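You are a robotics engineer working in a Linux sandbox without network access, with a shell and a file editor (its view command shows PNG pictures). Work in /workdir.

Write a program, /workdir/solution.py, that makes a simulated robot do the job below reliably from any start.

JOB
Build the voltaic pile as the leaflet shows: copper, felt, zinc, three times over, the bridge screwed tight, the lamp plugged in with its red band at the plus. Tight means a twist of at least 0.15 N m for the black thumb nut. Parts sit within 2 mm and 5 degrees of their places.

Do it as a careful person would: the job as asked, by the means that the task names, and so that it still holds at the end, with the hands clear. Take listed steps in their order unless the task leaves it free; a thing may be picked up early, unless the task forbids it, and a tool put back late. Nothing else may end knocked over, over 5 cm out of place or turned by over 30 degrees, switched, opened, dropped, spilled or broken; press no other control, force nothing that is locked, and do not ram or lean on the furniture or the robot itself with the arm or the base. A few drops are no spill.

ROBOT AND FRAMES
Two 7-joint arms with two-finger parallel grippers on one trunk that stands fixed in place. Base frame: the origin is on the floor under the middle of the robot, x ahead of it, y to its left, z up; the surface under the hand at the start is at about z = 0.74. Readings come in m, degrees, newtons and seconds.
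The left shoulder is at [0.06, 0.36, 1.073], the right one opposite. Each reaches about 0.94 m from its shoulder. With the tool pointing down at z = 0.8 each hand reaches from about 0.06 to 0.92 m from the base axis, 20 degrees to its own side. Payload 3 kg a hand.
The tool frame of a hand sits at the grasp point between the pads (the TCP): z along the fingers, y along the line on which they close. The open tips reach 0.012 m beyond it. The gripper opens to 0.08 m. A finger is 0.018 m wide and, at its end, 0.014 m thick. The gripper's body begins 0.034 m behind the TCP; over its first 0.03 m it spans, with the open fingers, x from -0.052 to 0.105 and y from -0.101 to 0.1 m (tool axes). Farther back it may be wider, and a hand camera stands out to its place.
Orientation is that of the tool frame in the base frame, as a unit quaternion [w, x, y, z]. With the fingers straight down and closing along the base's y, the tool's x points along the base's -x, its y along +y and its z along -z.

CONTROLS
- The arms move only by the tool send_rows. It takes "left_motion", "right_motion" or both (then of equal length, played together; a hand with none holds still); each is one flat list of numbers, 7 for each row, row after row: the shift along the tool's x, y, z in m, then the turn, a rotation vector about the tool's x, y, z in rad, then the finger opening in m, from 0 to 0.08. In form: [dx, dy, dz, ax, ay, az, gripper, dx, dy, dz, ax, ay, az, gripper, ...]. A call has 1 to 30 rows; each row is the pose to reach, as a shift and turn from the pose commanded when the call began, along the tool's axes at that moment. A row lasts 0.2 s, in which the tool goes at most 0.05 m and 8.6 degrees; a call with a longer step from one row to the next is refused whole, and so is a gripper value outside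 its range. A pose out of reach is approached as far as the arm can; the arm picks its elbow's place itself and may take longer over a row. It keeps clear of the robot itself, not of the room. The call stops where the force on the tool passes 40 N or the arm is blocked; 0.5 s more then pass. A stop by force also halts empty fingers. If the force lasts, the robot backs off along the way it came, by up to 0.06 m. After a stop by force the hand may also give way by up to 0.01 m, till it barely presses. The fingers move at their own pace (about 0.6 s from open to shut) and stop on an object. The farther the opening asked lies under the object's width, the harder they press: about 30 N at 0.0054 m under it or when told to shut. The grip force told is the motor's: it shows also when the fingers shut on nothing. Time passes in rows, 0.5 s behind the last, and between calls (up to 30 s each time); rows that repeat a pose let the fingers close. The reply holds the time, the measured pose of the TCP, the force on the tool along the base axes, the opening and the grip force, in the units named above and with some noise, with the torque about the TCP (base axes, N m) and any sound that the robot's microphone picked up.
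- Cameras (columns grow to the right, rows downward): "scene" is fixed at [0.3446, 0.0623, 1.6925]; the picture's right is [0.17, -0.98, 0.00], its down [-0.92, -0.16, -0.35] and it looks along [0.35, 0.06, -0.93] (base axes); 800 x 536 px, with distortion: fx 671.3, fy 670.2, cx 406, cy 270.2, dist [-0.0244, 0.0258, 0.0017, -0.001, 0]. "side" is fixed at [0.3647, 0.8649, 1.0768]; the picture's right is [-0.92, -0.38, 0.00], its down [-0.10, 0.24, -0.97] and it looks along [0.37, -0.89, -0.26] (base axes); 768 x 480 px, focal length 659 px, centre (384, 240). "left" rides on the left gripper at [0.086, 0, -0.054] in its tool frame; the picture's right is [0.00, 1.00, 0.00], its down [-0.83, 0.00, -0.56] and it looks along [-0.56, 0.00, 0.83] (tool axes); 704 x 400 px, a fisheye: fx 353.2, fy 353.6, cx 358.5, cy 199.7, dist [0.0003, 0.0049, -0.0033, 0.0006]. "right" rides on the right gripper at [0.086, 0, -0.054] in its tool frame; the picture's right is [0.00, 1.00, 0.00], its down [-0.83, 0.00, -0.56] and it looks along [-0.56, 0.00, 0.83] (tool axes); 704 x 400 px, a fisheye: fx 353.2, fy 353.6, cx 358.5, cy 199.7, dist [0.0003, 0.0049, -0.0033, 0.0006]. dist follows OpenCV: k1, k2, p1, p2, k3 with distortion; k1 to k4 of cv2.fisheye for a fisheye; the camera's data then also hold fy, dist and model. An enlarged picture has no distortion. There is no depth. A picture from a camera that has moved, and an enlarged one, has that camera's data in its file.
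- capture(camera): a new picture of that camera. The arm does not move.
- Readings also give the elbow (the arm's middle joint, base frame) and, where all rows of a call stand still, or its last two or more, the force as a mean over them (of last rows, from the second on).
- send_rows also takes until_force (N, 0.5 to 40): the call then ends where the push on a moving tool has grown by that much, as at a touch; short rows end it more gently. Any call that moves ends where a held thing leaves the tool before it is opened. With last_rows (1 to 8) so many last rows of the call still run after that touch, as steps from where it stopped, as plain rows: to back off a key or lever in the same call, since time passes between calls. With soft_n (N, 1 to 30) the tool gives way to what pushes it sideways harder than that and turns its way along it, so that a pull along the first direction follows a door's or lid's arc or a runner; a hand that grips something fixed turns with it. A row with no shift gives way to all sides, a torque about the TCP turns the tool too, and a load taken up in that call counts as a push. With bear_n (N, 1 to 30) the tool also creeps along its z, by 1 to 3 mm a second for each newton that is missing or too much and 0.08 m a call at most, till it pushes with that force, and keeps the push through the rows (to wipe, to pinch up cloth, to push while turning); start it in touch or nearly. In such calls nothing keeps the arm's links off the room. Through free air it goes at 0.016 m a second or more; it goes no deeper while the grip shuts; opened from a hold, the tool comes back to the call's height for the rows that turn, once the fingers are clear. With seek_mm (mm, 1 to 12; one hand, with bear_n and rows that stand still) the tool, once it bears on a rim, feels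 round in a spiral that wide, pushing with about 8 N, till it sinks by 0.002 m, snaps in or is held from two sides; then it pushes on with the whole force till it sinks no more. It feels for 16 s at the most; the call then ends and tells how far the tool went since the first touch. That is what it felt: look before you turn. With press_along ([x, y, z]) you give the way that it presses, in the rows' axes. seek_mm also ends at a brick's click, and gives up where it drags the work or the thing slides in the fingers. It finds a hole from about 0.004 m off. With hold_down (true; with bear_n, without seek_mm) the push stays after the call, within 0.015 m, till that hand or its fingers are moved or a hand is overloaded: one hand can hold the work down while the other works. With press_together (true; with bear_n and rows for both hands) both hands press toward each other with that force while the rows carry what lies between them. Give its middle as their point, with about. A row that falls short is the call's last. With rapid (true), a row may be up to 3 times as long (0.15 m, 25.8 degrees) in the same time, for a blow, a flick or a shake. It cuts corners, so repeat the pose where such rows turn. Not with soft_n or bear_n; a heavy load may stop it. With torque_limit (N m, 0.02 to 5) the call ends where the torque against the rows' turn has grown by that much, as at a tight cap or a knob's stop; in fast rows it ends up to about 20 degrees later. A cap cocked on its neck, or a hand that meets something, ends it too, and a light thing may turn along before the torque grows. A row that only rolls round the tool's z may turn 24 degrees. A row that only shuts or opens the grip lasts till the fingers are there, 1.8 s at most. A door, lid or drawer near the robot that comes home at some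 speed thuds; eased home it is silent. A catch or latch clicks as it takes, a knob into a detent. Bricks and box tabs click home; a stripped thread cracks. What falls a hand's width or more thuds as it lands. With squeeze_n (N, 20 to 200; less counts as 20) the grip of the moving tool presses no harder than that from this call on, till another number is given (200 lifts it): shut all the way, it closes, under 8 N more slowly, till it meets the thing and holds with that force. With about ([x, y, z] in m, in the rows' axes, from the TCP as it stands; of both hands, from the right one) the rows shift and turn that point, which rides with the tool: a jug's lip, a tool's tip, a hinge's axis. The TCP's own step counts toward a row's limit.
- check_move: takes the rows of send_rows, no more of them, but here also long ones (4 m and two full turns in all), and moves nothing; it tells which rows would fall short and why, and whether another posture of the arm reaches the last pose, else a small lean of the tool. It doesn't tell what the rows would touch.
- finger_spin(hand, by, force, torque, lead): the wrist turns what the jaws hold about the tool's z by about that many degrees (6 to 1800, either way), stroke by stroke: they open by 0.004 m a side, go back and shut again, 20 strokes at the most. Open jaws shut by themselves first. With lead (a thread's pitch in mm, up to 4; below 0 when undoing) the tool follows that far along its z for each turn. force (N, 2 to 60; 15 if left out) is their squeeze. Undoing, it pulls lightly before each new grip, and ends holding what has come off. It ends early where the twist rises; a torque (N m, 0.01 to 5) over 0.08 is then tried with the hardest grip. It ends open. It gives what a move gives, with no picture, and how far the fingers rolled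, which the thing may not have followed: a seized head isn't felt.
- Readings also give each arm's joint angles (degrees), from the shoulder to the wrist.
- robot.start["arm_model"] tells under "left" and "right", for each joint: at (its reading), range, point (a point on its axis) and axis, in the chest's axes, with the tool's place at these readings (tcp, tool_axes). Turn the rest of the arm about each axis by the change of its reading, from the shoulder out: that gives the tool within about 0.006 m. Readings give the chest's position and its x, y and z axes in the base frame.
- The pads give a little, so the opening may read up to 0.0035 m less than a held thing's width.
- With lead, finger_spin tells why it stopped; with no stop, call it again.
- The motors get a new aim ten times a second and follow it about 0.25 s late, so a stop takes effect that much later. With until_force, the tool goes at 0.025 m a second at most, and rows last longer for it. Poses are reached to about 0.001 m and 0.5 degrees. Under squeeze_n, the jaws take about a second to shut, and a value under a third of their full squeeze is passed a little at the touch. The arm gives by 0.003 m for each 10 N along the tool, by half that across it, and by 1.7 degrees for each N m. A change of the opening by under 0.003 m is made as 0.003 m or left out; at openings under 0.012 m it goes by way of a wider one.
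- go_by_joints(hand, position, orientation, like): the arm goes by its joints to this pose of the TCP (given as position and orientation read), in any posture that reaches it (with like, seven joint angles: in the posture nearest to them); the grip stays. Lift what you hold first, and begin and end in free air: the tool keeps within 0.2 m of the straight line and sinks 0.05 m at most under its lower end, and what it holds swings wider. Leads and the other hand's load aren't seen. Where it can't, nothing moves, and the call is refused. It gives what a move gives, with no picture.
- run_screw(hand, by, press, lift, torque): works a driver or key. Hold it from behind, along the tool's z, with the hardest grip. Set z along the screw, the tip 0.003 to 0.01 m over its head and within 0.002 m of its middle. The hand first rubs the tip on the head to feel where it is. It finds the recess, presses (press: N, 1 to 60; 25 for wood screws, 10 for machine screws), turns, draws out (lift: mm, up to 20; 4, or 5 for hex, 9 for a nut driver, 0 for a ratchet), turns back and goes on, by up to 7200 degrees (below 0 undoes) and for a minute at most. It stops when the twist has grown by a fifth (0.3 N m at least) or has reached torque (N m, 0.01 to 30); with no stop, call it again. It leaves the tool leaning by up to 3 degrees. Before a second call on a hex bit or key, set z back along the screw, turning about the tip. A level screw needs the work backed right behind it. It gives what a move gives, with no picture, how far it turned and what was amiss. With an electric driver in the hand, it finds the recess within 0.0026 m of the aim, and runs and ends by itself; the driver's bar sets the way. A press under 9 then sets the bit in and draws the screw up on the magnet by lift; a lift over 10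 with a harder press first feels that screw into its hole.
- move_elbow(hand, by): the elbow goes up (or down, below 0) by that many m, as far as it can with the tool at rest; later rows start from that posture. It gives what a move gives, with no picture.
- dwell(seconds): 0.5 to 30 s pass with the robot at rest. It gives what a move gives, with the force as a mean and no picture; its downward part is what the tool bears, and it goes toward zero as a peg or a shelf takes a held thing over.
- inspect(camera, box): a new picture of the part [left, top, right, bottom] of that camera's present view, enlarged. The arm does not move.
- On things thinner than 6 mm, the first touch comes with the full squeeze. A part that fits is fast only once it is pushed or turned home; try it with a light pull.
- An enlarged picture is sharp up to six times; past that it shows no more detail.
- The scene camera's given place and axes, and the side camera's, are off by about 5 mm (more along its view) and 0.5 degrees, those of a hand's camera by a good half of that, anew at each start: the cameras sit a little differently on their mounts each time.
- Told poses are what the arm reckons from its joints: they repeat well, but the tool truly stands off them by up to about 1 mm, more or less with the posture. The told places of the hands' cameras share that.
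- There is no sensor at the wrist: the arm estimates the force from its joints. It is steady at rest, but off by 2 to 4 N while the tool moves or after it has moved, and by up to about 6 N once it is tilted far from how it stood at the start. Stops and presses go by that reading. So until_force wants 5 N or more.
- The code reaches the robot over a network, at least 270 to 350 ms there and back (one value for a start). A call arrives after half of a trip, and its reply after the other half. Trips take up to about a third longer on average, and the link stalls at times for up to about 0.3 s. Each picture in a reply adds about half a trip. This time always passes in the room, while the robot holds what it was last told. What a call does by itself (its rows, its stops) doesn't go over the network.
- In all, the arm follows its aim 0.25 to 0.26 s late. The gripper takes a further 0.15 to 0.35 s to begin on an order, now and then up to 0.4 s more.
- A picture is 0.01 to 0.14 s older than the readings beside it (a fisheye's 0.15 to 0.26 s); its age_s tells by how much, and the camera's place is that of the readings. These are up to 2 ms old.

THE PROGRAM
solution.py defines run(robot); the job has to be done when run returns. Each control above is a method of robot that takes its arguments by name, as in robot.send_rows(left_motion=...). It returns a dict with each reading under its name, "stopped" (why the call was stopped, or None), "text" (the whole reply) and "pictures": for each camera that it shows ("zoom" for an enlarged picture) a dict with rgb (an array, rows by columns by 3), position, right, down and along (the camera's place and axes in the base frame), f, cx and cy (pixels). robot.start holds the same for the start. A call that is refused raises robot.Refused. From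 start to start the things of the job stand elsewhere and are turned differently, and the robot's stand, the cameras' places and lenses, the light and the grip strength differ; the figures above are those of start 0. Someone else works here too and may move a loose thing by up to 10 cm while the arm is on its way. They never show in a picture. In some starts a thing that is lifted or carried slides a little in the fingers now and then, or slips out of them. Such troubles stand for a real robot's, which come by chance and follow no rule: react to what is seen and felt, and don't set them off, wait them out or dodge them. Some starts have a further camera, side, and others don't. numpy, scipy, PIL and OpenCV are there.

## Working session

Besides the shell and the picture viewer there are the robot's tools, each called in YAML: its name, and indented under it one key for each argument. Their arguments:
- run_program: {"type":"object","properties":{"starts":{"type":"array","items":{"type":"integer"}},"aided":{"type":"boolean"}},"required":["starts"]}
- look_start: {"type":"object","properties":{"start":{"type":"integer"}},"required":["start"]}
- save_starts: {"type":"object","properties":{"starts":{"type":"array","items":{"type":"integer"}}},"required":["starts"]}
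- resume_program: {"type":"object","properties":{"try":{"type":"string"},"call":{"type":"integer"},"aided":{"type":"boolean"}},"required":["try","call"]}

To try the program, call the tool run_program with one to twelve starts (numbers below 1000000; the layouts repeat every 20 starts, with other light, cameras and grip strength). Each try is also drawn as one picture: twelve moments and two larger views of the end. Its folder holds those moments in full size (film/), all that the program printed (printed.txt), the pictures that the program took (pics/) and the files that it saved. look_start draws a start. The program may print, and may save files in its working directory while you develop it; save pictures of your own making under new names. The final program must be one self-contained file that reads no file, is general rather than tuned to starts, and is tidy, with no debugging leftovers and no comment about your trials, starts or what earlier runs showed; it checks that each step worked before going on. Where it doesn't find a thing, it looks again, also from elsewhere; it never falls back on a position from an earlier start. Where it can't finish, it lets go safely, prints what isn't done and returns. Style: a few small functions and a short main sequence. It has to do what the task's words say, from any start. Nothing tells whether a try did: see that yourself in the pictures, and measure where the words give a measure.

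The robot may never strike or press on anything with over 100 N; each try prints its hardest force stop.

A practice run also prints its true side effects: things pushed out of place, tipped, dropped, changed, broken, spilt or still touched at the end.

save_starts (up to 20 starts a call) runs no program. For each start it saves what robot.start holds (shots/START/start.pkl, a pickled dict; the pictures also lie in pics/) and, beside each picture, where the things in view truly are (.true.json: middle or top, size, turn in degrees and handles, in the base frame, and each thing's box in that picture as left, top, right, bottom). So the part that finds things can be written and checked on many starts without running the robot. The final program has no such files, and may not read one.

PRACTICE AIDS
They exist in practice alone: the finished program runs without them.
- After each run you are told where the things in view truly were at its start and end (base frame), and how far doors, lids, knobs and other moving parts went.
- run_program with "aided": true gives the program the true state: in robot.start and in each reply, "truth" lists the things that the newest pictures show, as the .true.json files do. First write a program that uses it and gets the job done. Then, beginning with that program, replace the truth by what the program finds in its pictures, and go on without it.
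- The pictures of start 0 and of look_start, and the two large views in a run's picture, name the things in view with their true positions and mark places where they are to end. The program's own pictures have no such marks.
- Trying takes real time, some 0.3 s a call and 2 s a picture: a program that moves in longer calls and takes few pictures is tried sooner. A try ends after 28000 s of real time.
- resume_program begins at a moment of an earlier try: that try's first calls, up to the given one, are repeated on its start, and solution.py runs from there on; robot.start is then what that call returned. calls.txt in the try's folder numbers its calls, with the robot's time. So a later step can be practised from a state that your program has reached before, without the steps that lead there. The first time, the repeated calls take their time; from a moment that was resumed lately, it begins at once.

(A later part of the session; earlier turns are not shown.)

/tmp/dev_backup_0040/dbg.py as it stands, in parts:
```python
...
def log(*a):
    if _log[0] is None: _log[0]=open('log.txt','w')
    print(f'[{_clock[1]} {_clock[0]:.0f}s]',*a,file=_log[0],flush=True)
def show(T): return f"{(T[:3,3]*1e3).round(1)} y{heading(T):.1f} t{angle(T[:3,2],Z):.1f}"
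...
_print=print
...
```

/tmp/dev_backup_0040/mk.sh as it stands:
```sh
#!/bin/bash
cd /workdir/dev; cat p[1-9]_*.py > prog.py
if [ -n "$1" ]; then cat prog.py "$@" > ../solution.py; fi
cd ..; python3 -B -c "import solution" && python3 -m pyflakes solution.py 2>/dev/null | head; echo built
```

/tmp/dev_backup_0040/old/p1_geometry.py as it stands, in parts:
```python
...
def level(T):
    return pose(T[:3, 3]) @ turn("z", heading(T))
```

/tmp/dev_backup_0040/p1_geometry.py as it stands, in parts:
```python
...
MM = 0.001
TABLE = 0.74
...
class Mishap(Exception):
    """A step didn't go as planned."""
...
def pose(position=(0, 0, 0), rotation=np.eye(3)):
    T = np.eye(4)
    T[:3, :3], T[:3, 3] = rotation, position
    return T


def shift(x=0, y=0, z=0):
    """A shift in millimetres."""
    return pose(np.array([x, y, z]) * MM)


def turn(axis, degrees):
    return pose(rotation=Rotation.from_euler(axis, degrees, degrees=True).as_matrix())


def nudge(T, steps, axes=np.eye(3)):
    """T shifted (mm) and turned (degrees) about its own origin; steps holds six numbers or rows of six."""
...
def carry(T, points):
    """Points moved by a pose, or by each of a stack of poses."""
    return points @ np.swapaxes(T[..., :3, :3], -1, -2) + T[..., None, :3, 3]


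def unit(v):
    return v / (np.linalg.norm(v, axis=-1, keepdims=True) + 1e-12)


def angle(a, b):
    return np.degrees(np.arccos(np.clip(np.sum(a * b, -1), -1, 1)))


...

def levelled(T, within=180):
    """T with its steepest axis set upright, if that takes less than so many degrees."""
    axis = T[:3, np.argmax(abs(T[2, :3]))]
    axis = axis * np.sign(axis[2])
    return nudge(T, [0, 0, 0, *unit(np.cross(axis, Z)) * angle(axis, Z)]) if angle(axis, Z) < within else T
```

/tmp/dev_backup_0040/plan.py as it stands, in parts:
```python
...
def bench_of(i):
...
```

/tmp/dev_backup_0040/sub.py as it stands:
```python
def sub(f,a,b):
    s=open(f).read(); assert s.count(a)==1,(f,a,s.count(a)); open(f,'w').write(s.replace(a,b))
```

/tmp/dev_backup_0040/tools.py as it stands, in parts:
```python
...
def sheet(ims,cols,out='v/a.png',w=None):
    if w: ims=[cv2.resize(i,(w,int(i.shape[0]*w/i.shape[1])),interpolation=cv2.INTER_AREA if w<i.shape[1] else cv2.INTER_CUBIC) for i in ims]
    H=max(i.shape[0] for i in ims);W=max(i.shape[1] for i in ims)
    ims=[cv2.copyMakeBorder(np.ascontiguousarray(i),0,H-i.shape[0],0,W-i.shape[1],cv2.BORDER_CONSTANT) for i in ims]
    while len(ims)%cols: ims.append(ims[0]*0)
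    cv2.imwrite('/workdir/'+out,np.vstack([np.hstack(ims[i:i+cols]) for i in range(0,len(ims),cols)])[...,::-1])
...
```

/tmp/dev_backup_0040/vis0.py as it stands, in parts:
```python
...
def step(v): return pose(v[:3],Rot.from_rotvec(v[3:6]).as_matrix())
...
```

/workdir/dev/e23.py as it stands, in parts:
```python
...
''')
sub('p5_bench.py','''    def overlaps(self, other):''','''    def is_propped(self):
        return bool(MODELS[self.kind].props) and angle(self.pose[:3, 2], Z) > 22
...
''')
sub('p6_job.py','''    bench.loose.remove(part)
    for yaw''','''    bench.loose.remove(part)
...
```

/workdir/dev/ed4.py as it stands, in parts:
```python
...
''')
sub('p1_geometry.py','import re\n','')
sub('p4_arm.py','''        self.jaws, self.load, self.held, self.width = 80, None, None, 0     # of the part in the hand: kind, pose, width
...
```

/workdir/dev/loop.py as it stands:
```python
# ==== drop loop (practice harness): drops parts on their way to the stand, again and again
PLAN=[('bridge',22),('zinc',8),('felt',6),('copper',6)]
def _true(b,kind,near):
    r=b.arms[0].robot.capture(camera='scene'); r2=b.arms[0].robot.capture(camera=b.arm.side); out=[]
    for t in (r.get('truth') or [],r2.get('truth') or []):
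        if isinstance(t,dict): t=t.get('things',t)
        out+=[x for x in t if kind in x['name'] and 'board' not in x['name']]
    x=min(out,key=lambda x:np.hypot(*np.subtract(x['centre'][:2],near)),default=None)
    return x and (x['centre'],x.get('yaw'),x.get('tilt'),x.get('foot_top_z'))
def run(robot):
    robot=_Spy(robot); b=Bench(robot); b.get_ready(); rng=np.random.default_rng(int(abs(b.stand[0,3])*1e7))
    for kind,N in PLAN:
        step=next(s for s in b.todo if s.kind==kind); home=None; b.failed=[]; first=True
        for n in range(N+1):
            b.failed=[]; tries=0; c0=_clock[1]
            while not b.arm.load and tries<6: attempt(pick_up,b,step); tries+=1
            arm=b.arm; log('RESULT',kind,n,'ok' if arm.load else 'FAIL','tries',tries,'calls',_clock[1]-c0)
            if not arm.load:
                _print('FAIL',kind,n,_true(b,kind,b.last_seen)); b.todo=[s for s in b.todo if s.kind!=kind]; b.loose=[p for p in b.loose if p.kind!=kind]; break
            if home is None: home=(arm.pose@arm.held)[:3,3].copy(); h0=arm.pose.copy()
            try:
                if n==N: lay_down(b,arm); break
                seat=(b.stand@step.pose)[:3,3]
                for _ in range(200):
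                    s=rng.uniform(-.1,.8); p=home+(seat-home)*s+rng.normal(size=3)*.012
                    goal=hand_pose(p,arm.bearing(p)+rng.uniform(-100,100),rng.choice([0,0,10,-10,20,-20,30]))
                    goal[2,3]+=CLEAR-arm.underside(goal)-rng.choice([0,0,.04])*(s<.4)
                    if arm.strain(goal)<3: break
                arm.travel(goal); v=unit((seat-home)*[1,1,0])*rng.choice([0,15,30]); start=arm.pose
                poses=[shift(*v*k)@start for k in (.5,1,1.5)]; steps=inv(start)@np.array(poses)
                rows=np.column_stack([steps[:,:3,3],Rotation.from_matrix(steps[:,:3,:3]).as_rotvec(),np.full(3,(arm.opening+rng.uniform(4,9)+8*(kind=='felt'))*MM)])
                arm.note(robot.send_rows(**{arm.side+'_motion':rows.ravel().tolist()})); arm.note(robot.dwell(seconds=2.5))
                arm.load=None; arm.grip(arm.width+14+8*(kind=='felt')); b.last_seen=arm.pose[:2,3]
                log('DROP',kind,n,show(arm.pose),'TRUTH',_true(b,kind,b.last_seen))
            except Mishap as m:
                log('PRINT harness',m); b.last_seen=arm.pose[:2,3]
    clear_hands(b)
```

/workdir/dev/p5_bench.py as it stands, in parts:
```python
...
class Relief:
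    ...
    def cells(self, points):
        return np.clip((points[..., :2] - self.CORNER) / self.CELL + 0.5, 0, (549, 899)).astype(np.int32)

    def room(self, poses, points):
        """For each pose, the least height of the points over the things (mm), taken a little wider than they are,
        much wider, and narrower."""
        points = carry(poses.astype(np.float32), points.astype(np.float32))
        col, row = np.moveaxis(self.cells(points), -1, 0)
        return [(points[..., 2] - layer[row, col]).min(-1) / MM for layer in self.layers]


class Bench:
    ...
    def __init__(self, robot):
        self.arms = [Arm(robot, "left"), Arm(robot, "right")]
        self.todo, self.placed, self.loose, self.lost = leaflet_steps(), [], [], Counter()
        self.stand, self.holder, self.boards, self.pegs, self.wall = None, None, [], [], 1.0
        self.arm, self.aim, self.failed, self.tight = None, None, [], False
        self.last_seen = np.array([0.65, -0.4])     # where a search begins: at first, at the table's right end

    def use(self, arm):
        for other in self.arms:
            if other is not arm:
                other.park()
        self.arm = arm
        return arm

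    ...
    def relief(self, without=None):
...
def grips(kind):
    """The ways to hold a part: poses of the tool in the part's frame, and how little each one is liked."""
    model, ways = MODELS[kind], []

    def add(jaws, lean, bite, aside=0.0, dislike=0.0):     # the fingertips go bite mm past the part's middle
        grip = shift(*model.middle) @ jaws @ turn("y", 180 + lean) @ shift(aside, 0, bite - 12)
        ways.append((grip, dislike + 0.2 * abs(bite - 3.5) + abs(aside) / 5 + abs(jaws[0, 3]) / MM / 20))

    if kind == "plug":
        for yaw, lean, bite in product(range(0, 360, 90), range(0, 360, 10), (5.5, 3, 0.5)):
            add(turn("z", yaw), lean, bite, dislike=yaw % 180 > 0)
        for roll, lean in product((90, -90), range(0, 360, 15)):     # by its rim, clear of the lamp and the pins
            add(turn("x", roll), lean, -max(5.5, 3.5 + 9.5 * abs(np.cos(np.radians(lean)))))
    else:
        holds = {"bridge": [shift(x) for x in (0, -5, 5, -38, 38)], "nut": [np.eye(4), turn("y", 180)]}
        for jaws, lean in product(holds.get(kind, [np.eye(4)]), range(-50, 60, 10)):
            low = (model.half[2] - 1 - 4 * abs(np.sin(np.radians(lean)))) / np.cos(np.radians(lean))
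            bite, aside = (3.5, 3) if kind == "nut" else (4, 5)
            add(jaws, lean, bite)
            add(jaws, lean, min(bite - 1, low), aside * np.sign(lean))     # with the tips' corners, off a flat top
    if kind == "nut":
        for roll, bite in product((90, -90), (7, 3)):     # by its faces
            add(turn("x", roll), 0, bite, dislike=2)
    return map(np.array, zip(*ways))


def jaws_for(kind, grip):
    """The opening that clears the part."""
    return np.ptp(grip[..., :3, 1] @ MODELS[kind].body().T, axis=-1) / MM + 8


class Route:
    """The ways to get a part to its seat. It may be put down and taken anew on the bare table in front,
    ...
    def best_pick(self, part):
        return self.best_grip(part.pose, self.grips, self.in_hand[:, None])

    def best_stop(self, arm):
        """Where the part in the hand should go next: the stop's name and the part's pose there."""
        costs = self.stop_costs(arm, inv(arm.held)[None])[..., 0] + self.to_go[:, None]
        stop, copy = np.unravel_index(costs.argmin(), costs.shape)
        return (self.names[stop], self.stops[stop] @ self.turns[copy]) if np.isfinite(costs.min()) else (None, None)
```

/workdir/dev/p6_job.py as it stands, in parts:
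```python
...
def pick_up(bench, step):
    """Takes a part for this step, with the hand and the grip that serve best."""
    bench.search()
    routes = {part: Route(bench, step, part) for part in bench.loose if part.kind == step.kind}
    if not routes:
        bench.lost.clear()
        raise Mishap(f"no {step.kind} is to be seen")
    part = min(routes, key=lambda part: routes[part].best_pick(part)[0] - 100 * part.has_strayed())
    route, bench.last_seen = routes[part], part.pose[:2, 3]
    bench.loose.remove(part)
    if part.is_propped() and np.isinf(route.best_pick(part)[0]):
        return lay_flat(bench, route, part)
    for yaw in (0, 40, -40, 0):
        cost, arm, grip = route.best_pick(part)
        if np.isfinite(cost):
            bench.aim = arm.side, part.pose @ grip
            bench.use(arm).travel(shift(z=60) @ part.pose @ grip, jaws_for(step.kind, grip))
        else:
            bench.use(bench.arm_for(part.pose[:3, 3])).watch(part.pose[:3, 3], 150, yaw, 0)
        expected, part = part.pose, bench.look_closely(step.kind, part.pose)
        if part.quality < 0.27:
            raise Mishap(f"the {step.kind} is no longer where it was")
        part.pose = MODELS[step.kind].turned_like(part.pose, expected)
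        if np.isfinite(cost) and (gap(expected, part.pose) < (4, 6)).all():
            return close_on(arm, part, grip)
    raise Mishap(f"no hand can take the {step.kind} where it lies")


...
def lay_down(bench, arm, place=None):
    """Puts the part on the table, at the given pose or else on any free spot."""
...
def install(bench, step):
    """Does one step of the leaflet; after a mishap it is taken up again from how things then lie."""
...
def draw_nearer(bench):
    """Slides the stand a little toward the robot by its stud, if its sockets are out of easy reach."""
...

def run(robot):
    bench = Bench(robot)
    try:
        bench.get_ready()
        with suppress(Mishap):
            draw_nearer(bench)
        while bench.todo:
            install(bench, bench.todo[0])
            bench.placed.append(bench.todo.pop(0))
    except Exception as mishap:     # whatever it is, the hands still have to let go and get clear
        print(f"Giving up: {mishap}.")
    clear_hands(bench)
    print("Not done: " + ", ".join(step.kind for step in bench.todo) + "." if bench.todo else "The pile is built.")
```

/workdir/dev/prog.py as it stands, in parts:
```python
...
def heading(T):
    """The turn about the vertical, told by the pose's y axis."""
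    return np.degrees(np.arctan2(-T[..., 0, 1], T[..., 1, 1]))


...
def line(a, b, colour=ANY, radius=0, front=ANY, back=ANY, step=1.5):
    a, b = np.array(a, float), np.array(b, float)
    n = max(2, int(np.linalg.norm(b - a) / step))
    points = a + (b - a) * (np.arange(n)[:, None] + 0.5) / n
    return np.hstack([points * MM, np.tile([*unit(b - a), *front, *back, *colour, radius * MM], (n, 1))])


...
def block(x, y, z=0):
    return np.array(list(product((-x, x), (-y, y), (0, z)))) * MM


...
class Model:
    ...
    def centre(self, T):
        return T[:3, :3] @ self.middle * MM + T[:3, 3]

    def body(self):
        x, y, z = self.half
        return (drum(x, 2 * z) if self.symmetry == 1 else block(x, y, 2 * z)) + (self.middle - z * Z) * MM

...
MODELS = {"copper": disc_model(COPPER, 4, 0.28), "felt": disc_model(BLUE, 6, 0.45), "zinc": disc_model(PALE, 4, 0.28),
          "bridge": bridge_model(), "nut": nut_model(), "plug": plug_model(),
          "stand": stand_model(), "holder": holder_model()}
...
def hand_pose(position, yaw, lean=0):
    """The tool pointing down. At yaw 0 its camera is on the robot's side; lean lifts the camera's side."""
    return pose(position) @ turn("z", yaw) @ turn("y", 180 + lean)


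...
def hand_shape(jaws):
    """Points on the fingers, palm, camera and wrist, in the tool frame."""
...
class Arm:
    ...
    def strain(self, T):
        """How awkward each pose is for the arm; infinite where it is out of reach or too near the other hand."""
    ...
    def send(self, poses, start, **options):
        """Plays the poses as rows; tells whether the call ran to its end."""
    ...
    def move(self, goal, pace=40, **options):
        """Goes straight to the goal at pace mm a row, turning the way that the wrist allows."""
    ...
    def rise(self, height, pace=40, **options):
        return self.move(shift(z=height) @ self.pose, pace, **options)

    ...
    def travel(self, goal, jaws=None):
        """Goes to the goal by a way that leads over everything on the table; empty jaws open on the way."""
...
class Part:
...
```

View /workdir/v/a.png

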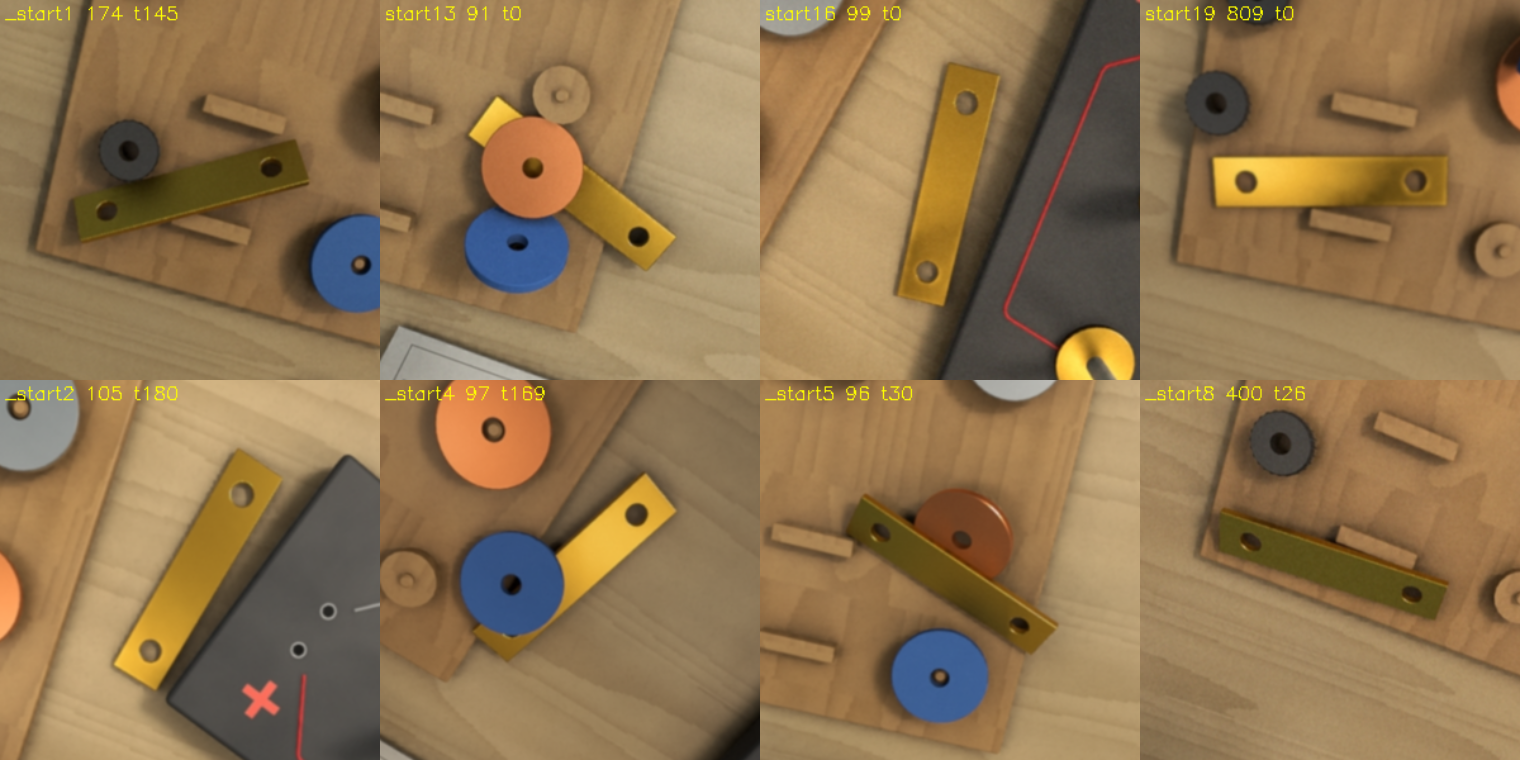

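```bash
cd /workdir/dev; cp p5_bench.py old/p5_pinch.py; cp p6_job.py old/p6_pinch.py; cp old/v0250/p5_bench.py old/v0250/p6_job.py .; cat > e24.py <<'E'
from sub import sub
sub('p5_bench.py','''    def room(self, poses, points):
        """For each pose, the least height of the points over the things (mm), taken a little wider than they are,
        much wider, and narrower."""
        points = carry(poses.astype(np.float32), points.astype(np.float32))
        col, row = np.moveaxis(self.cells(points), -1, 0)
        return [(points[..., 2] - layer[row, col]).min(-1) / MM for layer in self.layers]
''','''    def heights(self, poses, points):
        """For each pose, the points' heights over the things (mm), taken a little wider than they are,
        much wider, and narrower."""
        points = carry(poses.astype(np.float32), points.astype(np.float32))
        col, row = np.moveaxis(self.cells(points), -1, 0)
        return [(points[..., 2] - layer[row, col]) / MM for layer in self.layers]

    def room(self, poses, points):
        return [heights.min(-1) for heights in self.heights(poses, points)]
''')
sub('p5_bench.py','''for x in (0, -5, 5, -38, 38)]''','''for x in (0, -5, 5, -20, 20, -38, 38)]''')
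sub('p5_bench.py','''    def best_stop(self, arm):''','''    def best_slide(self, part):
        """The shift that brings a part to where it is best taken, past as few things as can be."""
        model, normal = MODELS[self.kind], part.pose[:3, 2] * bool(MODELS[self.kind].props)
        lying = levelled(part.pose, axis=2 if model.props else None)
        lying = shift(*(model.centre(part.pose) - model.centre(lying))[:2] / MM,
                      model.level(part.pose) - model.level(lying)) @ lying
        ways = np.array([turn("z", a)[:3, 0] * length for a, length in product(range(0, 360, 20), (20, 35, 50))])
        stages = [nudge(lying, np.hstack([ways * share, 0 * ways])) for share in (0.25, 0.5, 0.75, 1)]
        plan = np.unique(model.paint[:, :3] * [1, 1, 1], axis=0)
        blocked = np.mean([self.relief.heights(poses, plan)[0] < 0 for poses in stages], (0, 2))
        picks = np.min([(self.costs(arm, stages[-1], self.grips) + in_hand + self.tipped).min((1, 2))
                        for arm, in_hand in zip(self.bench.arms, self.in_hand)], 0)
        costs = 100 * blocked + np.minimum(picks - picks.min(initial=99), 8) - 6 * abs(unit(ways) @ normal)
        return ways[np.argmin(costs + np.linalg.norm(ways, axis=1) / 30 + self.bench.random.random(len(ways)))]

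    def best_touch(self, point, way):
        """The arm, and its pose, for pushing the shut fingertips from the point along the way."""
        hands = np.array([hand_pose(point, yaw, lean) @ shift(z=-12)
                          for yaw, lean in product(range(0, 360, 15), (0, 15, -15, 30, -30))])
        stages = np.array([shift(*way * share) @ hands for share in (0, 0.5, 1)])
        room = self.relief.room(stages, hand_shape(0))[0].min(0) + 9 * np.sin(np.radians(angle(hands[:, :3, 2], -Z)))
        costs = np.array([arm.strain(stages).max(0) + 3 * np.maximum(0, 1 - room) for arm in self.bench.arms])
        arm, hand = np.unravel_index(costs.argmin(), costs.shape)
        return costs.min(), self.bench.arms[arm], hands[hand]

    def best_stop(self, arm):''')
sub('p5_bench.py','''        self.last_seen = np.array([0.65, -0.4]) ''','''        self.random = np.random.default_rng(0)
        self.last_seen = np.array([0.65, -0.4]) ''')
sub('p1_geometry.py','''def levelled(T, within=180):
    """T with its steepest axis set upright, if that takes less than so many degrees."""
    axis = T[:3, np.argmax(abs(T[2, :3]))]
    axis = axis * np.sign(axis[2])
''','''def levelled(T, within=180, axis=None):
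    """T with that axis, or else its steepest, set upright, if that takes less than so many degrees."""
    axis = T[:3, axis or np.argmax(abs(T[2, :3]))]
    axis = axis * (1 if axis[2] > -0.1 else -1)
''')
sub('p6_job.py','''    for yaw in (0, 40, -40, 0):
        cost, arm, grip = route.best_pick(part)
        if np.isfinite(cost):
            bench.aim = arm.side, part.pose @ grip
            bench.use(arm).travel(shift(z=60) @ part.pose @ grip, jaws_for(step.kind, grip))
        else:
''','''    for yaw in (0, 40, -40, 0):
        cost, arm, grip = route.best_pick(part)
        if np.isfinite(cost):
            bench.aim = arm.side, part.pose @ grip
            bench.use(arm).travel(shift(z=60) @ part.pose @ grip, jaws_for(step.kind, grip))
        elif yaw or MODELS[step.kind].props:
            break
        else:
''')
sub('p6_job.py','''    raise Mishap(f"no hand can take the {step.kind} where it lies")
''','''    slide_free(bench, route, part)


def slide_free(bench, route, part):
    """Presses the shut fingertips on a part that can't be gripped where it is, and slides it into the open."""
    model, way = MODELS[part.kind], route.best_slide(part)
    top = carry(part.pose, model.body())[:, 2].max()
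    point = np.r_[model.centre(part.pose)[:2], top] + unit(way) * 12 * MM * part.pose[2, 2] * bool(model.props)
    cost, arm, hand = route.best_touch(point, way)
    if cost > 20:
        raise Mishap(f"no hand can get at the {part.kind} where it lies")
    bench.use(arm).travel(shift(z=60) @ hand)
    arm.grip(0)
    arm.move(shift(z=15) @ hand, 10, until_force=10)
    arm.move(shift(z=(TABLE - top) / MM + model.level(part.pose)) @ hand, 2, until_force=6)
    arm.send([shift(*way * share) @ arm.pose for share in np.linspace(0, 1, 11)], arm.pose,
             bear_n=6, press_along=(-arm.pose[2, :3]).tolist())
    bench.last_seen = arm.pose[:2, 3]
    arm.rise(30)
''')
E
python3 e24.py; python3 - <<'E'
s=open('loop.py').read()
s=s.replace("PLAN=[('bridge',22),('zinc',8),('felt',6),('copper',6)]","PLAN=[('bridge',24)]")
s=s.replace("    for kind,N in PLAN:\n","    with suppress(Mishap): draw_nearer(b)\n    for kind,N in PLAN:\n        while b.todo[0].kind!=kind: install(b,b.todo[0]); b.placed.append(b.todo.pop(0))\n        log('LOOP',kind)\n")
s=s.replace("tries<6","tries<7").replace("if n==N: lay_down(b,arm); break","if n==N: break")
s=s.replace("_print('FAIL',kind,n,_true(b,kind,b.last_seen)); b.todo=[s for s in b.todo if s.kind!=kind]; b.loose=[p for p in b.loose if p.kind!=kind]; break","_print('FAIL',kind,n,_true(b,kind,b.last_seen)); return")
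s=s.replace("rng.uniform(-.1,.8)","rng.uniform(-.05,.85)")
s=s.replace("def run(robot):","""_sf=slide_free
def slide_free(b,route,part):
    c=MODELS[part.kind].centre(part.pose); t0=_true(b,part.kind,c[:2]); log('SLIDE0',show(part.pose),'TRUTH',t0)
    _sf(b,route,part); log('SLIDE1','TRUTH',_true(b,part.kind,c[:2]))
_bsl=Route.best_slide; _bt=Route.best_touch
def _bt2(s,p,w):
    c,a,h=_bt(s,p,w); log('SLIDE way',w,'cost %.1f'%c,show(h)); return c,a,h
Route.best_touch=_bt2
print=lambda *a,**k: log('PRINT',*a)
def run(robot):""")
open('loop.py','w').write(s)
E
sed -i 's/^    x=min(out,key/    x=min(out,key/' loop.py; ./mk.sh dbg.py loop.py; cat plan.py | cut -c1-200
```

```text
built
# offline planning from the true places
import sys,time,pickle
from tools import truth
import prog as P
from prog import *
np.set_printoptions(suppress=True,precision=2,linewidth=200)
KN={'copper disc':'copper','felt disc':'felt','zinc disc':'zinc','brass bridge':'bridge','black thumb nut':'nut','lamp plug':'plug'}
class R: pass
def bench_of(i):
    r=R(); r.start=pickle.load(open(f'/workdir/shots/{i}/start.pkl','rb')); b=Bench(r)
    for t in truth(i):
        c=np.array(t['centre']); k=KN.get(t['name'])
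        if t['name']=='pile stand': b.stand=pose((*c[:2],.76))@turn('z',t['yaw'])
        elif k and k!='plug': b.loose.append(Part(k,pose(c)@shift(z=-MODELS[k].half[2])@turn('z',t['yaw'])))
    b.note_boards()
    sockets=(b.stand@shift(SOCKET_X,0,20))[:3,3]
    if min(arm.strain(hand_pose(sockets,arm.bearing(sockets))) for arm in b.arms)>=3.2:
        arm=b.arm_for(b.holder[:3,3]); b.stand=shift(*unit((arm.shoulder-sockets)*[1,1,0])*38)@b.stand; print('drawn',i)
    return b
if __name__=='__main__':
    print([t for t in truth(10) if 'plug' in t['name'] or 'stand' in t['name']])
    for i in range(20):
        b=bench_of(i); out=[]
        for step in list(b.todo[:-1]):
            routes={p:Route(b,step,p) for p in b.loose if p.kind==step.kind}
            p=min(routes,key=lambda p:routes[p].best_pick(p)[0]); c,arm,g=routes[p].best_pick(p)
            out.append(f'{arm.side[0]}{c:.1f}/{angle(g[:3,2],-Z):.0f}'); b.loose.remove(p); b.placed.append(b.todo.pop(0))
        print(i,' '.join(out))
```

```bash
cd /workdir/dev; cat > t4.py <<'E'
from plan import *
from tools import sheet,cv2
import time
cases=[(1,[0.699,-0.157,0.756],122,-35),(1,[0.699,-0.157,0.756],122,35),(16,[0.6,-0.029,0.742],19,0),(19,[0.681,-0.199,0.75],-73,0),(2,[0.644,-0.14,0.742],-10,0),(8,[0.725,-0.155,0.755],-87,26),(8,[0.725,-0.155,0.755],-87,-26),(1,[.689,-.062,.759],71,90)]
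ims=[]
for i,c,yaw,roll in cases:
    b=bench_of(i); b.loose=[p for p in b.loose if p.kind=='nut']; b.placed,b.todo=b.todo[:9],b.todo[9:]
    part=Part('bridge',pose(c)@turn('z',yaw)@turn('x',roll)@shift(z=-2)); t=time.time()
    r=Route(b,b.todo[0],part); c0=r.best_pick(part)[0]; way=r.best_slide(part); M=MODELS['bridge']
    top=carry(part.pose,M.body())[:,2].max(); point=np.r_[M.centre(part.pose)[:2],top]+unit(way)*12*MM*part.pose[2,2]
    cost,arm,hand=r.best_touch(point,way); print(i,roll,'pick',c0,way,'touch %.1f'%cost,arm.side,heading(hand).round(),angle(hand[:3,2],-Z).round(),'%.1fs'%(time.time()-t))
    im=cv2.cvtColor(np.clip((r.relief.layers[0]-TABLE)*8000,0,200).astype(np.uint8),cv2.COLOR_GRAY2RGB); im=cv2.resize(im,None,fx=4,fy=4,interpolation=cv2.INTER_NEAREST)
    px=lambda P:((P[:,:2]-r.relief.CORNER)/r.relief.CELL*4+2).astype(np.int32)
    for T,col in((part.pose,(255,255,0)),(shift(*way)@part.pose,(0,255,0))): cv2.polylines(im,[cv2.convexHull(px(carry(T,M.body())))],True,col)
    cv2.polylines(im,[cv2.convexHull(px(carry(hand@shift(z=12),block(9,14))))],True,(255,0,0))
    u=px(np.array([c]))[0]; n=px(np.array([c+part.pose[:3,2]*.03]))[0]; cv2.line(im,tuple(map(int,u)),tuple(map(int,n)),(0,255,255)); ims.append(im[u[1]-190:u[1]+190,u[0]-190:u[0]+190])
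sheet(ims,4)
E
python3 t4.py
```

```text
1 -35 pick inf [-25.   43.3   0. ] touch 0.2 right 60.0 0.0 0.7s
1 35 pick inf [-25.   43.3   0. ] touch 0.2 right 60.0 0.0 0.5s
16 0 pick inf [-46.98 -17.1    0.  ] touch 0.0 right 75.0 0.0 0.5s
19 0 pick inf [-25.   43.3   0. ] touch 0.3 right -0.0 0.0 0.4s
2 0 pick inf [-15.32 -12.86   0.  ] touch 0.0 left -90.0 0.0 0.5s
8 26 pick inf [18.79  6.84  0.  ] touch 0.2 right 15.0 0.0 0.4s
8 -26 pick inf [18.79  6.84  0.  ] touch 0.2 right 15.0 0.0 0.3s
1 90 pick inf [-18.79   6.84   0.  ] touch 0.0 left -75.0 0.0 0.3s
```

View /workdir/v/a.png

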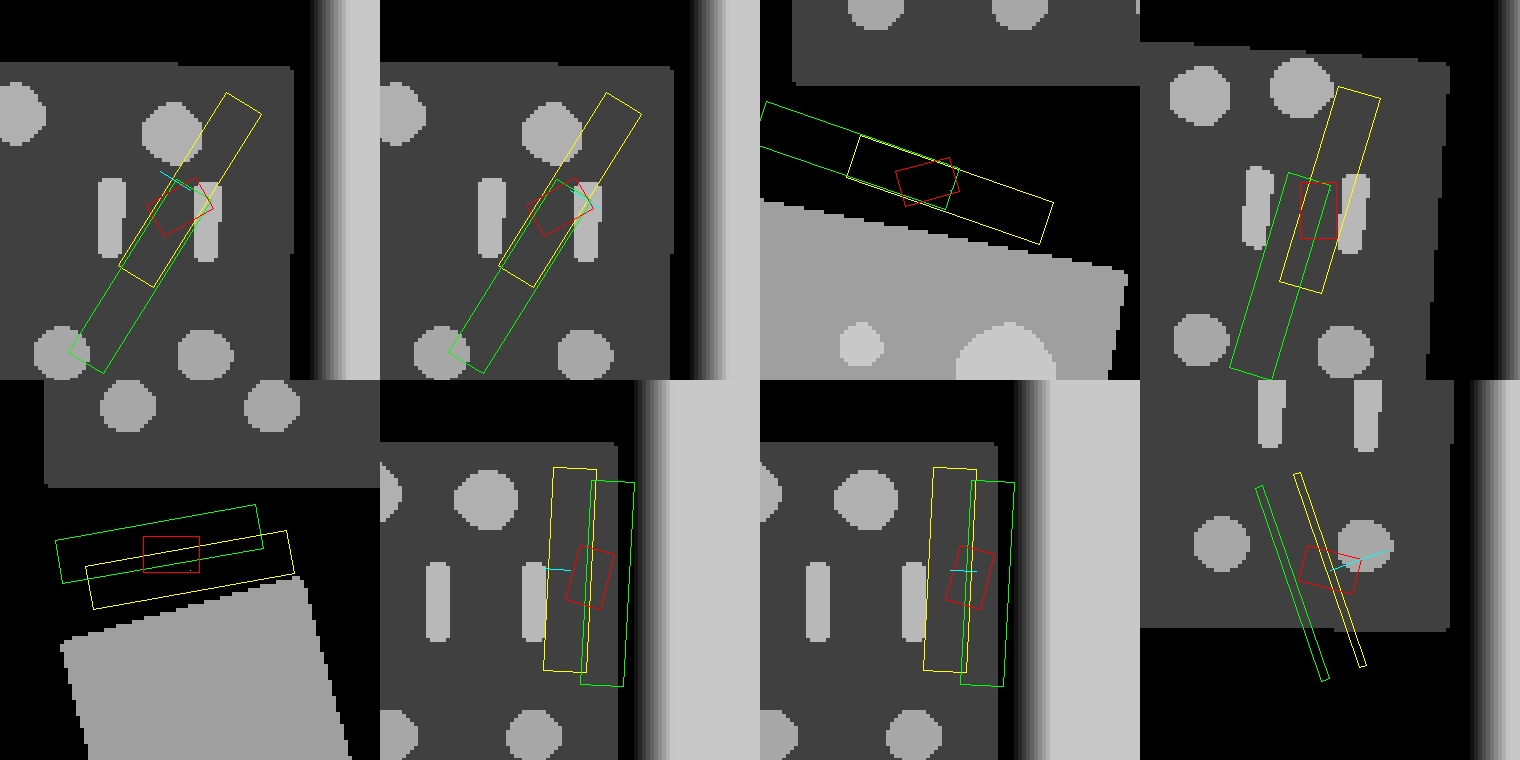

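run_program:
  starts: [1,8,16]
  aided: true

```text
start 1: the program crashed; ended at 3 s after 1 calls; force stops 0; side effects: none; picture: runs/058_start1/film.png
truly, at the start (base frame, m): pile stand middle [0.568, 0.141, 0.78], turned -29.0 degrees; copper disc middle [0.695, 0.385, 0.759], turned -91.0 degrees; felt disc middle [0.551, 0.388, 0.76], turned -91.0 degrees; zinc disc middle [0.562, -0.077, 0.759], turned -89.0 degrees; copper disc middle [0.55, 0.312, 0.759], turned -91.0 degrees; felt disc middle [0.706, -0.074, 0.76], turned -89.0 degrees; zinc disc middle [0.622, 0.31, 0.759], turned -91.0 degrees; copper disc middle [0.634, -0.075, 0.759], turned -89.0 degrees; felt disc middle [0.694, 0.309, 0.76], turned -91.0 degrees; zinc disc middle [0.623, 0.386, 0.759], turned -91.0 degrees; brass bridge middle [0.686, -0.142, 0.759], turned 1.0 degrees; black thumb nut middle [0.69, -0.185, 0.755], turned 144.0 degrees; black thumb nut middle [0.611, -0.195, 0.755], turned 13.0 degrees; lamp plug middle [0.467, -0.128, 0.75], turned -96.0 degrees; fittings board middle [0.635, -0.128, 0.753], turned -89.0 degrees; disc board middle [0.623, 0.348, 0.75], turned -91.0 degrees
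truly, at the end (base frame, m): pile stand middle [0.568, 0.141, 0.78], turned -29.0 degrees; copper disc middle [0.695, 0.385, 0.759], turned -91.0 degrees; felt disc middle [0.551, 0.388, 0.76], turned -91.0 degrees; zinc disc middle [0.562, -0.077, 0.759], turned -89.0 degrees; copper disc middle [0.55, 0.312, 0.759], turned -91.0 degrees; felt disc middle [0.706, -0.074, 0.76], turned -89.0 degrees; zinc disc middle [0.622, 0.31, 0.759], turned -91.0 degrees; copper disc middle [0.634, -0.075, 0.759], turned -89.0 degrees; felt disc middle [0.694, 0.309, 0.76], turned -91.0 degrees; zinc disc middle [0.623, 0.386, 0.759], turned -91.0 degrees; brass bridge middle [0.686, -0.142, 0.759], turned 1.0 degrees; black thumb nut middle [0.69, -0.185, 0.755], turned 144.0 degrees; black thumb nut middle [0.611, -0.195, 0.755], turned 13.0 degrees; lamp plug middle [0.467, -0.128, 0.75], turned -96.0 degrees; disc board middle [0.623, 0.348, 0.75], turned -91.0 degrees; fittings board middle [0.635, -0.128, 0.753], turned -89.0 degrees
lambda>
    print=lambda *a,**k: log('PRINT',*a)
                         ~~~^^^^^^^^^^^^
  File "solution.py", line 1430, in log
    print(f'[{_clock[1]} {_clock[0]:.0f}s]',*a,file=_log[0],flush=True)
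    ~~~~~^^^^^^^^^^^^^^^^^^^^^^^^^^^^^^^^^^^^^^^^^^^^^^^^^^^^^^^^^^^^^^
  File "solution.py", line 1504, in <lambda>
    print=lambda *a,**k: log('PRINT',*a)
                         ~~~^^^^^^^^^^^^
  File "solution.py", line 1430, in log
    print(f'[{_clock[1]} {_clock[0]:.0f}s]',*a,file=_log[0],flush=True)
    ~~~~~^^^^^^^^^^^^^^^^^^^^^^^^^^^^^^^^^^^^^^^^^^^^^^^^^^^^^^^^^^^^^^
  File "solution.py", line 1504, in <lambda>
    print=lambda *a,**k: log('PRINT',*a)
                         ~~~^^^^^^^^^^^^
  File "solution.py", line 1430, in log
    print(f'[{_clock[1]} {_clock[0]:.0f}s]',*a,file=_log[0],flush=True)
    ~~~~~^^^^^^^^^^^^^^^^^^^^^^^^^^^^^^^^^^^^^^^^^^^^^^^^^^^^^^^^^^^^^^
  File "solution.py", line 1504, in <lambda>
    print=lambda *a,**k: log('PRINT',*a)
                         ~~~^^^^^^^^^^^^
  File "solution.py", line 1430, in log
    print(f'[{_clock[1]} {_clock[0]:.0f}s]',*a,file=_log[0],flush=True)
    ~~~~~^^^^^^^^^^^^^^^^^^^^^^^^^^^^^^^^^^^^^^^^^^^^^^^^^^^^^^^^^^^^^^
  File "solution.py", line 1504, in <lambda>
    print=lambda *a,**k: log('PRINT',*a)
                         ~~~^^^^^^^^^^^^
  File "solution.py", line 1430, in log
    print(f'[{_clock[1]} {_clock[0]:.0f}s]',*a,file=_log[0],flush=True)
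    ~~~~~^^^^^^^^^^^^^^^^^^^^^^^^^^^^^^^^^^^^^^^^^^^^^^^^^^^^^^^^^^^^^^
  File "solution.py", line 1504, in <lambda>
    print=lambda *a,**k: log('PRINT',*a)
                         ~~~^^^^^^^^^^^^
  File "solution.py", line 1430, in log
    print(f'[{_clock[1]} {_clock[0]:.0f}s]',*a,file=_log[0],flush=True)
    ~~~~~^^^^^^^^^^^^^^^^^^^^^^^^^^^^^^^^^^^^^^^^^^^^^^^^^^^^^^^^^^^^^^
  File "solution.py", line 1504, in <lambda>
    print=lambda *a,**k: log('PRINT',*a)
                         ~~~^^^^^^^^^^^^
  File "solution.py", line 1430, in log
    print(f'[{_clock[1]} {_clock[0]:.0f}s]',*a,file=_log[0],flush=True)
    ~~~~~^^^^^^^^^^^^^^^^^^^^^^^^^^^^^^^^^^^^^^^^^^^^^^^^^^^^^^^^^^^^^^
  File "solution.py", line 1504, in <lambda>
    print=lambda *a,**k: log('PRINT',*a)
                         ~~~^^^^^^^^^^^^
  File "solution.py", line 1430, in log
    print(f'[{_clock[1]} {_clock[0]:.0f}s]',*a,file=_log[0],flush=True)
    ~~~~~^^^^^^^^^^^^^^^^^^^^^^^^^^^^^^^^^^^^^^^^^^^^^^^^^^^^^^^^^^^^^^
RecursionError: maximum recursion depth exceeded

start 8: the program crashed; ended at 3 s after 1 calls; force stops 0; side effects: none; picture: runs/058_start8/film.png
truly, at the start (base frame, m): pile stand middle [0.643, 0.107, 0.78], turned -16.0 degrees; copper disc middle [0.687, 0.404, 0.759], turned -78.0 degrees; felt disc middle [0.546, 0.373, 0.76], turned -78.0 degrees; zinc disc middle [0.563, -0.072, 0.759], turned -90.0 degrees; copper disc middle [0.562, 0.299, 0.759], turned -78.0 degrees; felt disc middle [0.707, -0.072, 0.76], turned -90.0 degrees; zinc disc middle [0.632, 0.314, 0.759], turned -78.0 degrees; copper disc middle [0.635, -0.072, 0.759], turned -90.0 degrees; felt disc middle [0.703, 0.329, 0.76], turned -78.0 degrees; zinc disc middle [0.616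, 0.389, 0.759], turned -78.0 degrees; brass bridge middle [0.685, -0.14, 0.759], turned 0.0 degrees; black thumb nut middle [0.683, -0.19, 0.755], turned -122.0 degrees; black thumb nut middle [0.625, -0.194, 0.755], turned -90.0 degrees; lamp plug middle [0.497, -0.091, 0.75], turned -159.0 degrees; disc board middle [0.624, 0.351, 0.75], turned -78.0 degrees; fittings board middle [0.635, -0.125, 0.753], turned -90.0 degrees
truly, at the end (base frame, m): pile stand middle [0.643, 0.107, 0.78], turned -16.0 degrees; copper disc middle [0.687, 0.404, 0.759], turned -78.0 degrees; felt disc middle [0.546, 0.373, 0.76], turned -78.0 degrees; zinc disc middle [0.563, -0.072, 0.759], turned -90.0 degrees; copper disc middle [0.562, 0.299, 0.759], turned -78.0 degrees; felt disc middle [0.707, -0.072, 0.76], turned -90.0 degrees; zinc disc middle [0.632, 0.314, 0.759], turned -78.0 degrees; copper disc middle [0.635, -0.072, 0.759], turned -90.0 degrees; felt disc middle [0.703, 0.329, 0.76], turned -78.0 degrees; zinc disc middle [0.616, 0.389, 0.759], turned -78.0 degrees; brass bridge middle [0.685, -0.14, 0.759], turned 0.0 degrees; black thumb nut middle [0.683, -0.19, 0.755], turned -122.0 degrees; black thumb nut middle [0.625, -0.194, 0.755], turned -90.0 degrees; lamp plug middle [0.497, -0.091, 0.75], turned -159.0 degrees; disc board middle [0.624, 0.351, 0.75], turned -78.0 degrees; orange t-shirt middle [0.589, 0.697, 0.771], its own corners (two of the hem, then the upper outer ends) [[0.621, 0.708, 0.749], [0.595, 0.715, 0.741], [0.531, 0.783, 0.741], [0.616, 0.597, 0.742]], the middle of its top edge [0.545, 0.68, 0.742], 21% lying open
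lambda>
    print=lambda *a,**k: log('PRINT',*a)
                         ~~~^^^^^^^^^^^^
  File "solution.py", line 1430, in log
    print(f'[{_clock[1]} {_clock[0]:.0f}s]',*a,file=_log[0],flush=True)
    ~~~~~^^^^^^^^^^^^^^^^^^^^^^^^^^^^^^^^^^^^^^^^^^^^^^^^^^^^^^^^^^^^^^
  File "solution.py", line 1504, in <lambda>
    print=lambda *a,**k: log('PRINT',*a)
                         ~~~^^^^^^^^^^^^
  File "solution.py", line 1430, in log
    print(f'[{_clock[1]} {_clock[0]:.0f}s]',*a,file=_log[0],flush=True)
    ~~~~~^^^^^^^^^^^^^^^^^^^^^^^^^^^^^^^^^^^^^^^^^^^^^^^^^^^^^^^^^^^^^^
  File "solution.py", line 1504, in <lambda>
    print=lambda *a,**k: log('PRINT',*a)
                         ~~~^^^^^^^^^^^^
  File "solution.py", line 1430, in log
    print(f'[{_clock[1]} {_clock[0]:.0f}s]',*a,file=_log[0],flush=True)
    ~~~~~^^^^^^^^^^^^^^^^^^^^^^^^^^^^^^^^^^^^^^^^^^^^^^^^^^^^^^^^^^^^^^
  File "solution.py", line 1504, in <lambda>
    print=lambda *a,**k: log('PRINT',*a)
                         ~~~^^^^^^^^^^^^
  File "solution.py", line 1430, in log
    print(f'[{_clock[1]} {_clock[0]:.0f}s]',*a,file=_log[0],flush=True)
    ~~~~~^^^^^^^^^^^^^^^^^^^^^^^^^^^^^^^^^^^^^^^^^^^^^^^^^^^^^^^^^^^^^^
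  File "solution.py", line 1504, in <lambda>
    print=lambda *a,**k: log('PRINT',*a)
                         ~~~^^^^^^^^^^^^
  File "solution.py", line 1430, in log
    print(f'[{_clock[1]} {_clock[0]:.0f}s]',*a,file=_log[0],flush=True)
    ~~~~~^^^^^^^^^^^^^^^^^^^^^^^^^^^^^^^^^^^^^^^^^^^^^^^^^^^^^^^^^^^^^^
  File "solution.py", line 1504, in <lambda>
    print=lambda *a,**k: log('PRINT',*a)
                         ~~~^^^^^^^^^^^^
  File "solution.py", line 1430, in log
    print(f'[{_clock[1]} {_clock[0]:.0f}s]',*a,file=_log[0],flush=True)
    ~~~~~^^^^^^^^^^^^^^^^^^^^^^^^^^^^^^^^^^^^^^^^^^^^^^^^^^^^^^^^^^^^^^
  File "solution.py", line 1504, in <lambda>
    print=lambda *a,**k: log('PRINT',*a)
                         ~~~^^^^^^^^^^^^
  File "solution.py", line 1430, in log
    print(f'[{_clock[1]} {_clock[0]:.0f}s]',*a,file=_log[0],flush=True)
    ~~~~~^^^^^^^^^^^^^^^^^^^^^^^^^^^^^^^^^^^^^^^^^^^^^^^^^^^^^^^^^^^^^^
  File "solution.py", line 1504, in <lambda>
    print=lambda *a,**k: log('PRINT',*a)
                         ~~~^^^^^^^^^^^^
  File "solution.py", line 1430, in log
    print(f'[{_clock[1]} {_clock[0]:.0f}s]',*a,file=_log[0],flush=True)
    ~~~~~^^^^^^^^^^^^^^^^^^^^^^^^^^^^^^^^^^^^^^^^^^^^^^^^^^^^^^^^^^^^^^
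RecursionError: maximum recursion depth exceeded

start 16: the program crashed; ended at 3 s after 1 calls; force stops 0; side effects: none; picture: runs/058_start16/film.png
truly, at the start (base frame, m): pile stand middle [0.567, 0.051, 0.78], turned -169.0 degrees; copper disc middle [0.709, 0.348, 0.759], turned -87.0 degrees; felt disc middle [0.566, 0.34, 0.76], turned -87.0 degrees; zinc disc middle [0.563, -0.122, 0.759], turned -90.0 degrees; copper disc middle [0.57, 0.264, 0.759], turned -87.0 degrees; felt disc middle [0.707, -0.122, 0.76], turned -90.0 degrees; zinc disc middle [0.642, 0.268, 0.759], turned -87.0 degrees; copper disc middle [0.635, -0.122, 0.759], turned -90.0 degrees; felt disc middle [0.714, 0.272, 0.76], turned -87.0 degrees; zinc disc middle [0.637, 0.344, 0.759], turned -87.0 degrees; brass bridge middle [0.685, -0.19, 0.759], turned 0.0 degrees; black thumb nut middle [0.61, -0.252, 0.755], turned 47.0 degrees; black thumb nut middle [0.604, -0.203, 0.755], turned -45.0 degrees; lamp plug middle [0.504, -0.221, 0.754], turned 149.0 degrees; fittings board middle [0.635, -0.175, 0.753], turned -90.0 degrees; disc board middle [0.64, 0.306, 0.75], turned -87.0 degrees
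truly, at the end (base frame, m): pile stand middle [0.567, 0.051, 0.78], turned -169.0 degrees; copper disc middle [0.709, 0.348, 0.759], turned -87.0 degrees; felt disc middle [0.566, 0.34, 0.76], turned -87.0 degrees; zinc disc middle [0.563, -0.122, 0.759], turned -90.0 degrees; copper disc middle [0.57, 0.264, 0.759], turned -87.0 degrees; felt disc middle [0.707, -0.122, 0.76], turned -90.0 degrees; zinc disc middle [0.642, 0.268, 0.759], turned -87.0 degrees; copper disc middle [0.635, -0.122, 0.759], turned -90.0 degrees; felt disc middle [0.714, 0.272, 0.76], turned -87.0 degrees; zinc disc middle [0.637, 0.344, 0.759], turned -87.0 degrees; brass bridge middle [0.685, -0.19, 0.759], turned 0.0 degrees; black thumb nut middle [0.61, -0.252, 0.755], turned 47.0 degrees; black thumb nut middle [0.604, -0.203, 0.755], turned -45.0 degrees; lamp plug middle [0.504, -0.221, 0.754], turned 149.0 degrees; disc board middle [0.64, 0.306, 0.75], turned -87.0 degrees; voltaic pile leaflet middle [0.88, 0.134, 0.873], turned -93.0 degrees
lambda>
    print=lambda *a,**k: log('PRINT',*a)
                         ~~~^^^^^^^^^^^^
  File "solution.py", line 1430, in log
    print(f'[{_clock[1]} {_clock[0]:.0f}s]',*a,file=_log[0],flush=True)
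    ~~~~~^^^^^^^^^^^^^^^^^^^^^^^^^^^^^^^^^^^^^^^^^^^^^^^^^^^^^^^^^^^^^^
  File "solution.py", line 1504, in <lambda>
    print=lambda *a,**k: log('PRINT',*a)
                         ~~~^^^^^^^^^^^^
  File "solution.py", line 1430, in log
    print(f'[{_clock[1]} {_clock[0]:.0f}s]',*a,file=_log[0],flush=True)
    ~~~~~^^^^^^^^^^^^^^^^^^^^^^^^^^^^^^^^^^^^^^^^^^^^^^^^^^^^^^^^^^^^^^
  File "solution.py", line 1504, in <lambda>
    print=lambda *a,**k: log('PRINT',*a)
                         ~~~^^^^^^^^^^^^
  File "solution.py", line 1430, in log
    print(f'[{_clock[1]} {_clock[0]:.0f}s]',*a,file=_log[0],flush=True)
    ~~~~~^^^^^^^^^^^^^^^^^^^^^^^^^^^^^^^^^^^^^^^^^^^^^^^^^^^^^^^^^^^^^^
  File "solution.py", line 1504, in <lambda>
    print=lambda *a,**k: log('PRINT',*a)
                         ~~~^^^^^^^^^^^^
  File "solution.py", line 1430, in log
    print(f'[{_clock[1]} {_clock[0]:.0f}s]',*a,file=_log[0],flush=True)
    ~~~~~^^^^^^^^^^^^^^^^^^^^^^^^^^^^^^^^^^^^^^^^^^^^^^^^^^^^^^^^^^^^^^
  File "solution.py", line 1504, in <lambda>
    print=lambda *a,**k: log('PRINT',*a)
                         ~~~^^^^^^^^^^^^
  File "solution.py", line 1430, in log
    print(f'[{_clock[1]} {_clock[0]:.0f}s]',*a,file=_log[0],flush=True)
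    ~~~~~^^^^^^^^^^^^^^^^^^^^^^^^^^^^^^^^^^^^^^^^^^^^^^^^^^^^^^^^^^^^^^
  File "solution.py", line 1504, in <lambda>
    print=lambda *a,**k: log('PRINT',*a)
                         ~~~^^^^^^^^^^^^
  File "solution.py", line 1430, in log
    print(f'[{_clock[1]} {_clock[0]:.0f}s]',*a,file=_log[0],flush=True)
    ~~~~~^^^^^^^^^^^^^^^^^^^^^^^^^^^^^^^^^^^^^^^^^^^^^^^^^^^^^^^^^^^^^^
  File "solution.py", line 1504, in <lambda>
    print=lambda *a,**k: log('PRINT',*a)
                         ~~~^^^^^^^^^^^^
  File "solution.py", line 1430, in log
    print(f'[{_clock[1]} {_clock[0]:.0f}s]',*a,file=_log[0],flush=True)
    ~~~~~^^^^^^^^^^^^^^^^^^^^^^^^^^^^^^^^^^^^^^^^^^^^^^^^^^^^^^^^^^^^^^
  File "solution.py", line 1504, in <lambda>
    print=lambda *a,**k: log('PRINT',*a)
                         ~~~^^^^^^^^^^^^
  File "solution.py", line 1430, in log
    print(f'[{_clock[1]} {_clock[0]:.0f}s]',*a,file=_log[0],flush=True)
    ~~~~~^^^^^^^^^^^^^^^^^^^^^^^^^^^^^^^^^^^^^^^^^^^^^^^^^^^^^^^^^^^^^^
RecursionError: maximum recursion depth exceeded
```

```bash
cd /workdir/dev; cat > ls.sh <<'E'
cd /workdir/runs; for d in $1_*; do echo "== $d"; sed -n '/LOOP/,$p' $d/log.txt | grep -E "DROP|RESULT|SLIDE|PRINT" | sed -E 's/^\[([0-9]+) [0-9]+s\] /\1 /; s/DROP \w+ [0-9]+ \[[^]]*\] y\S+ t\S+ TRUTH/D/; s/, \[0\.[0-9]+, 0\.[0-9]+\]\)/)/; s/RESULT \w+ //; s/ +/ /g' | awk '/ D /{d=$0; next} /ok tries 1 /{d=""; n++; next} {if(d)print d; d=""; print "   " $0} END{print n " plain"}' | cut -c1-140; done
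E
bash ls.sh 058
```

```text
== 058_start1
 plain
== 058_start16
 plain
== 058_start8
 plain
```

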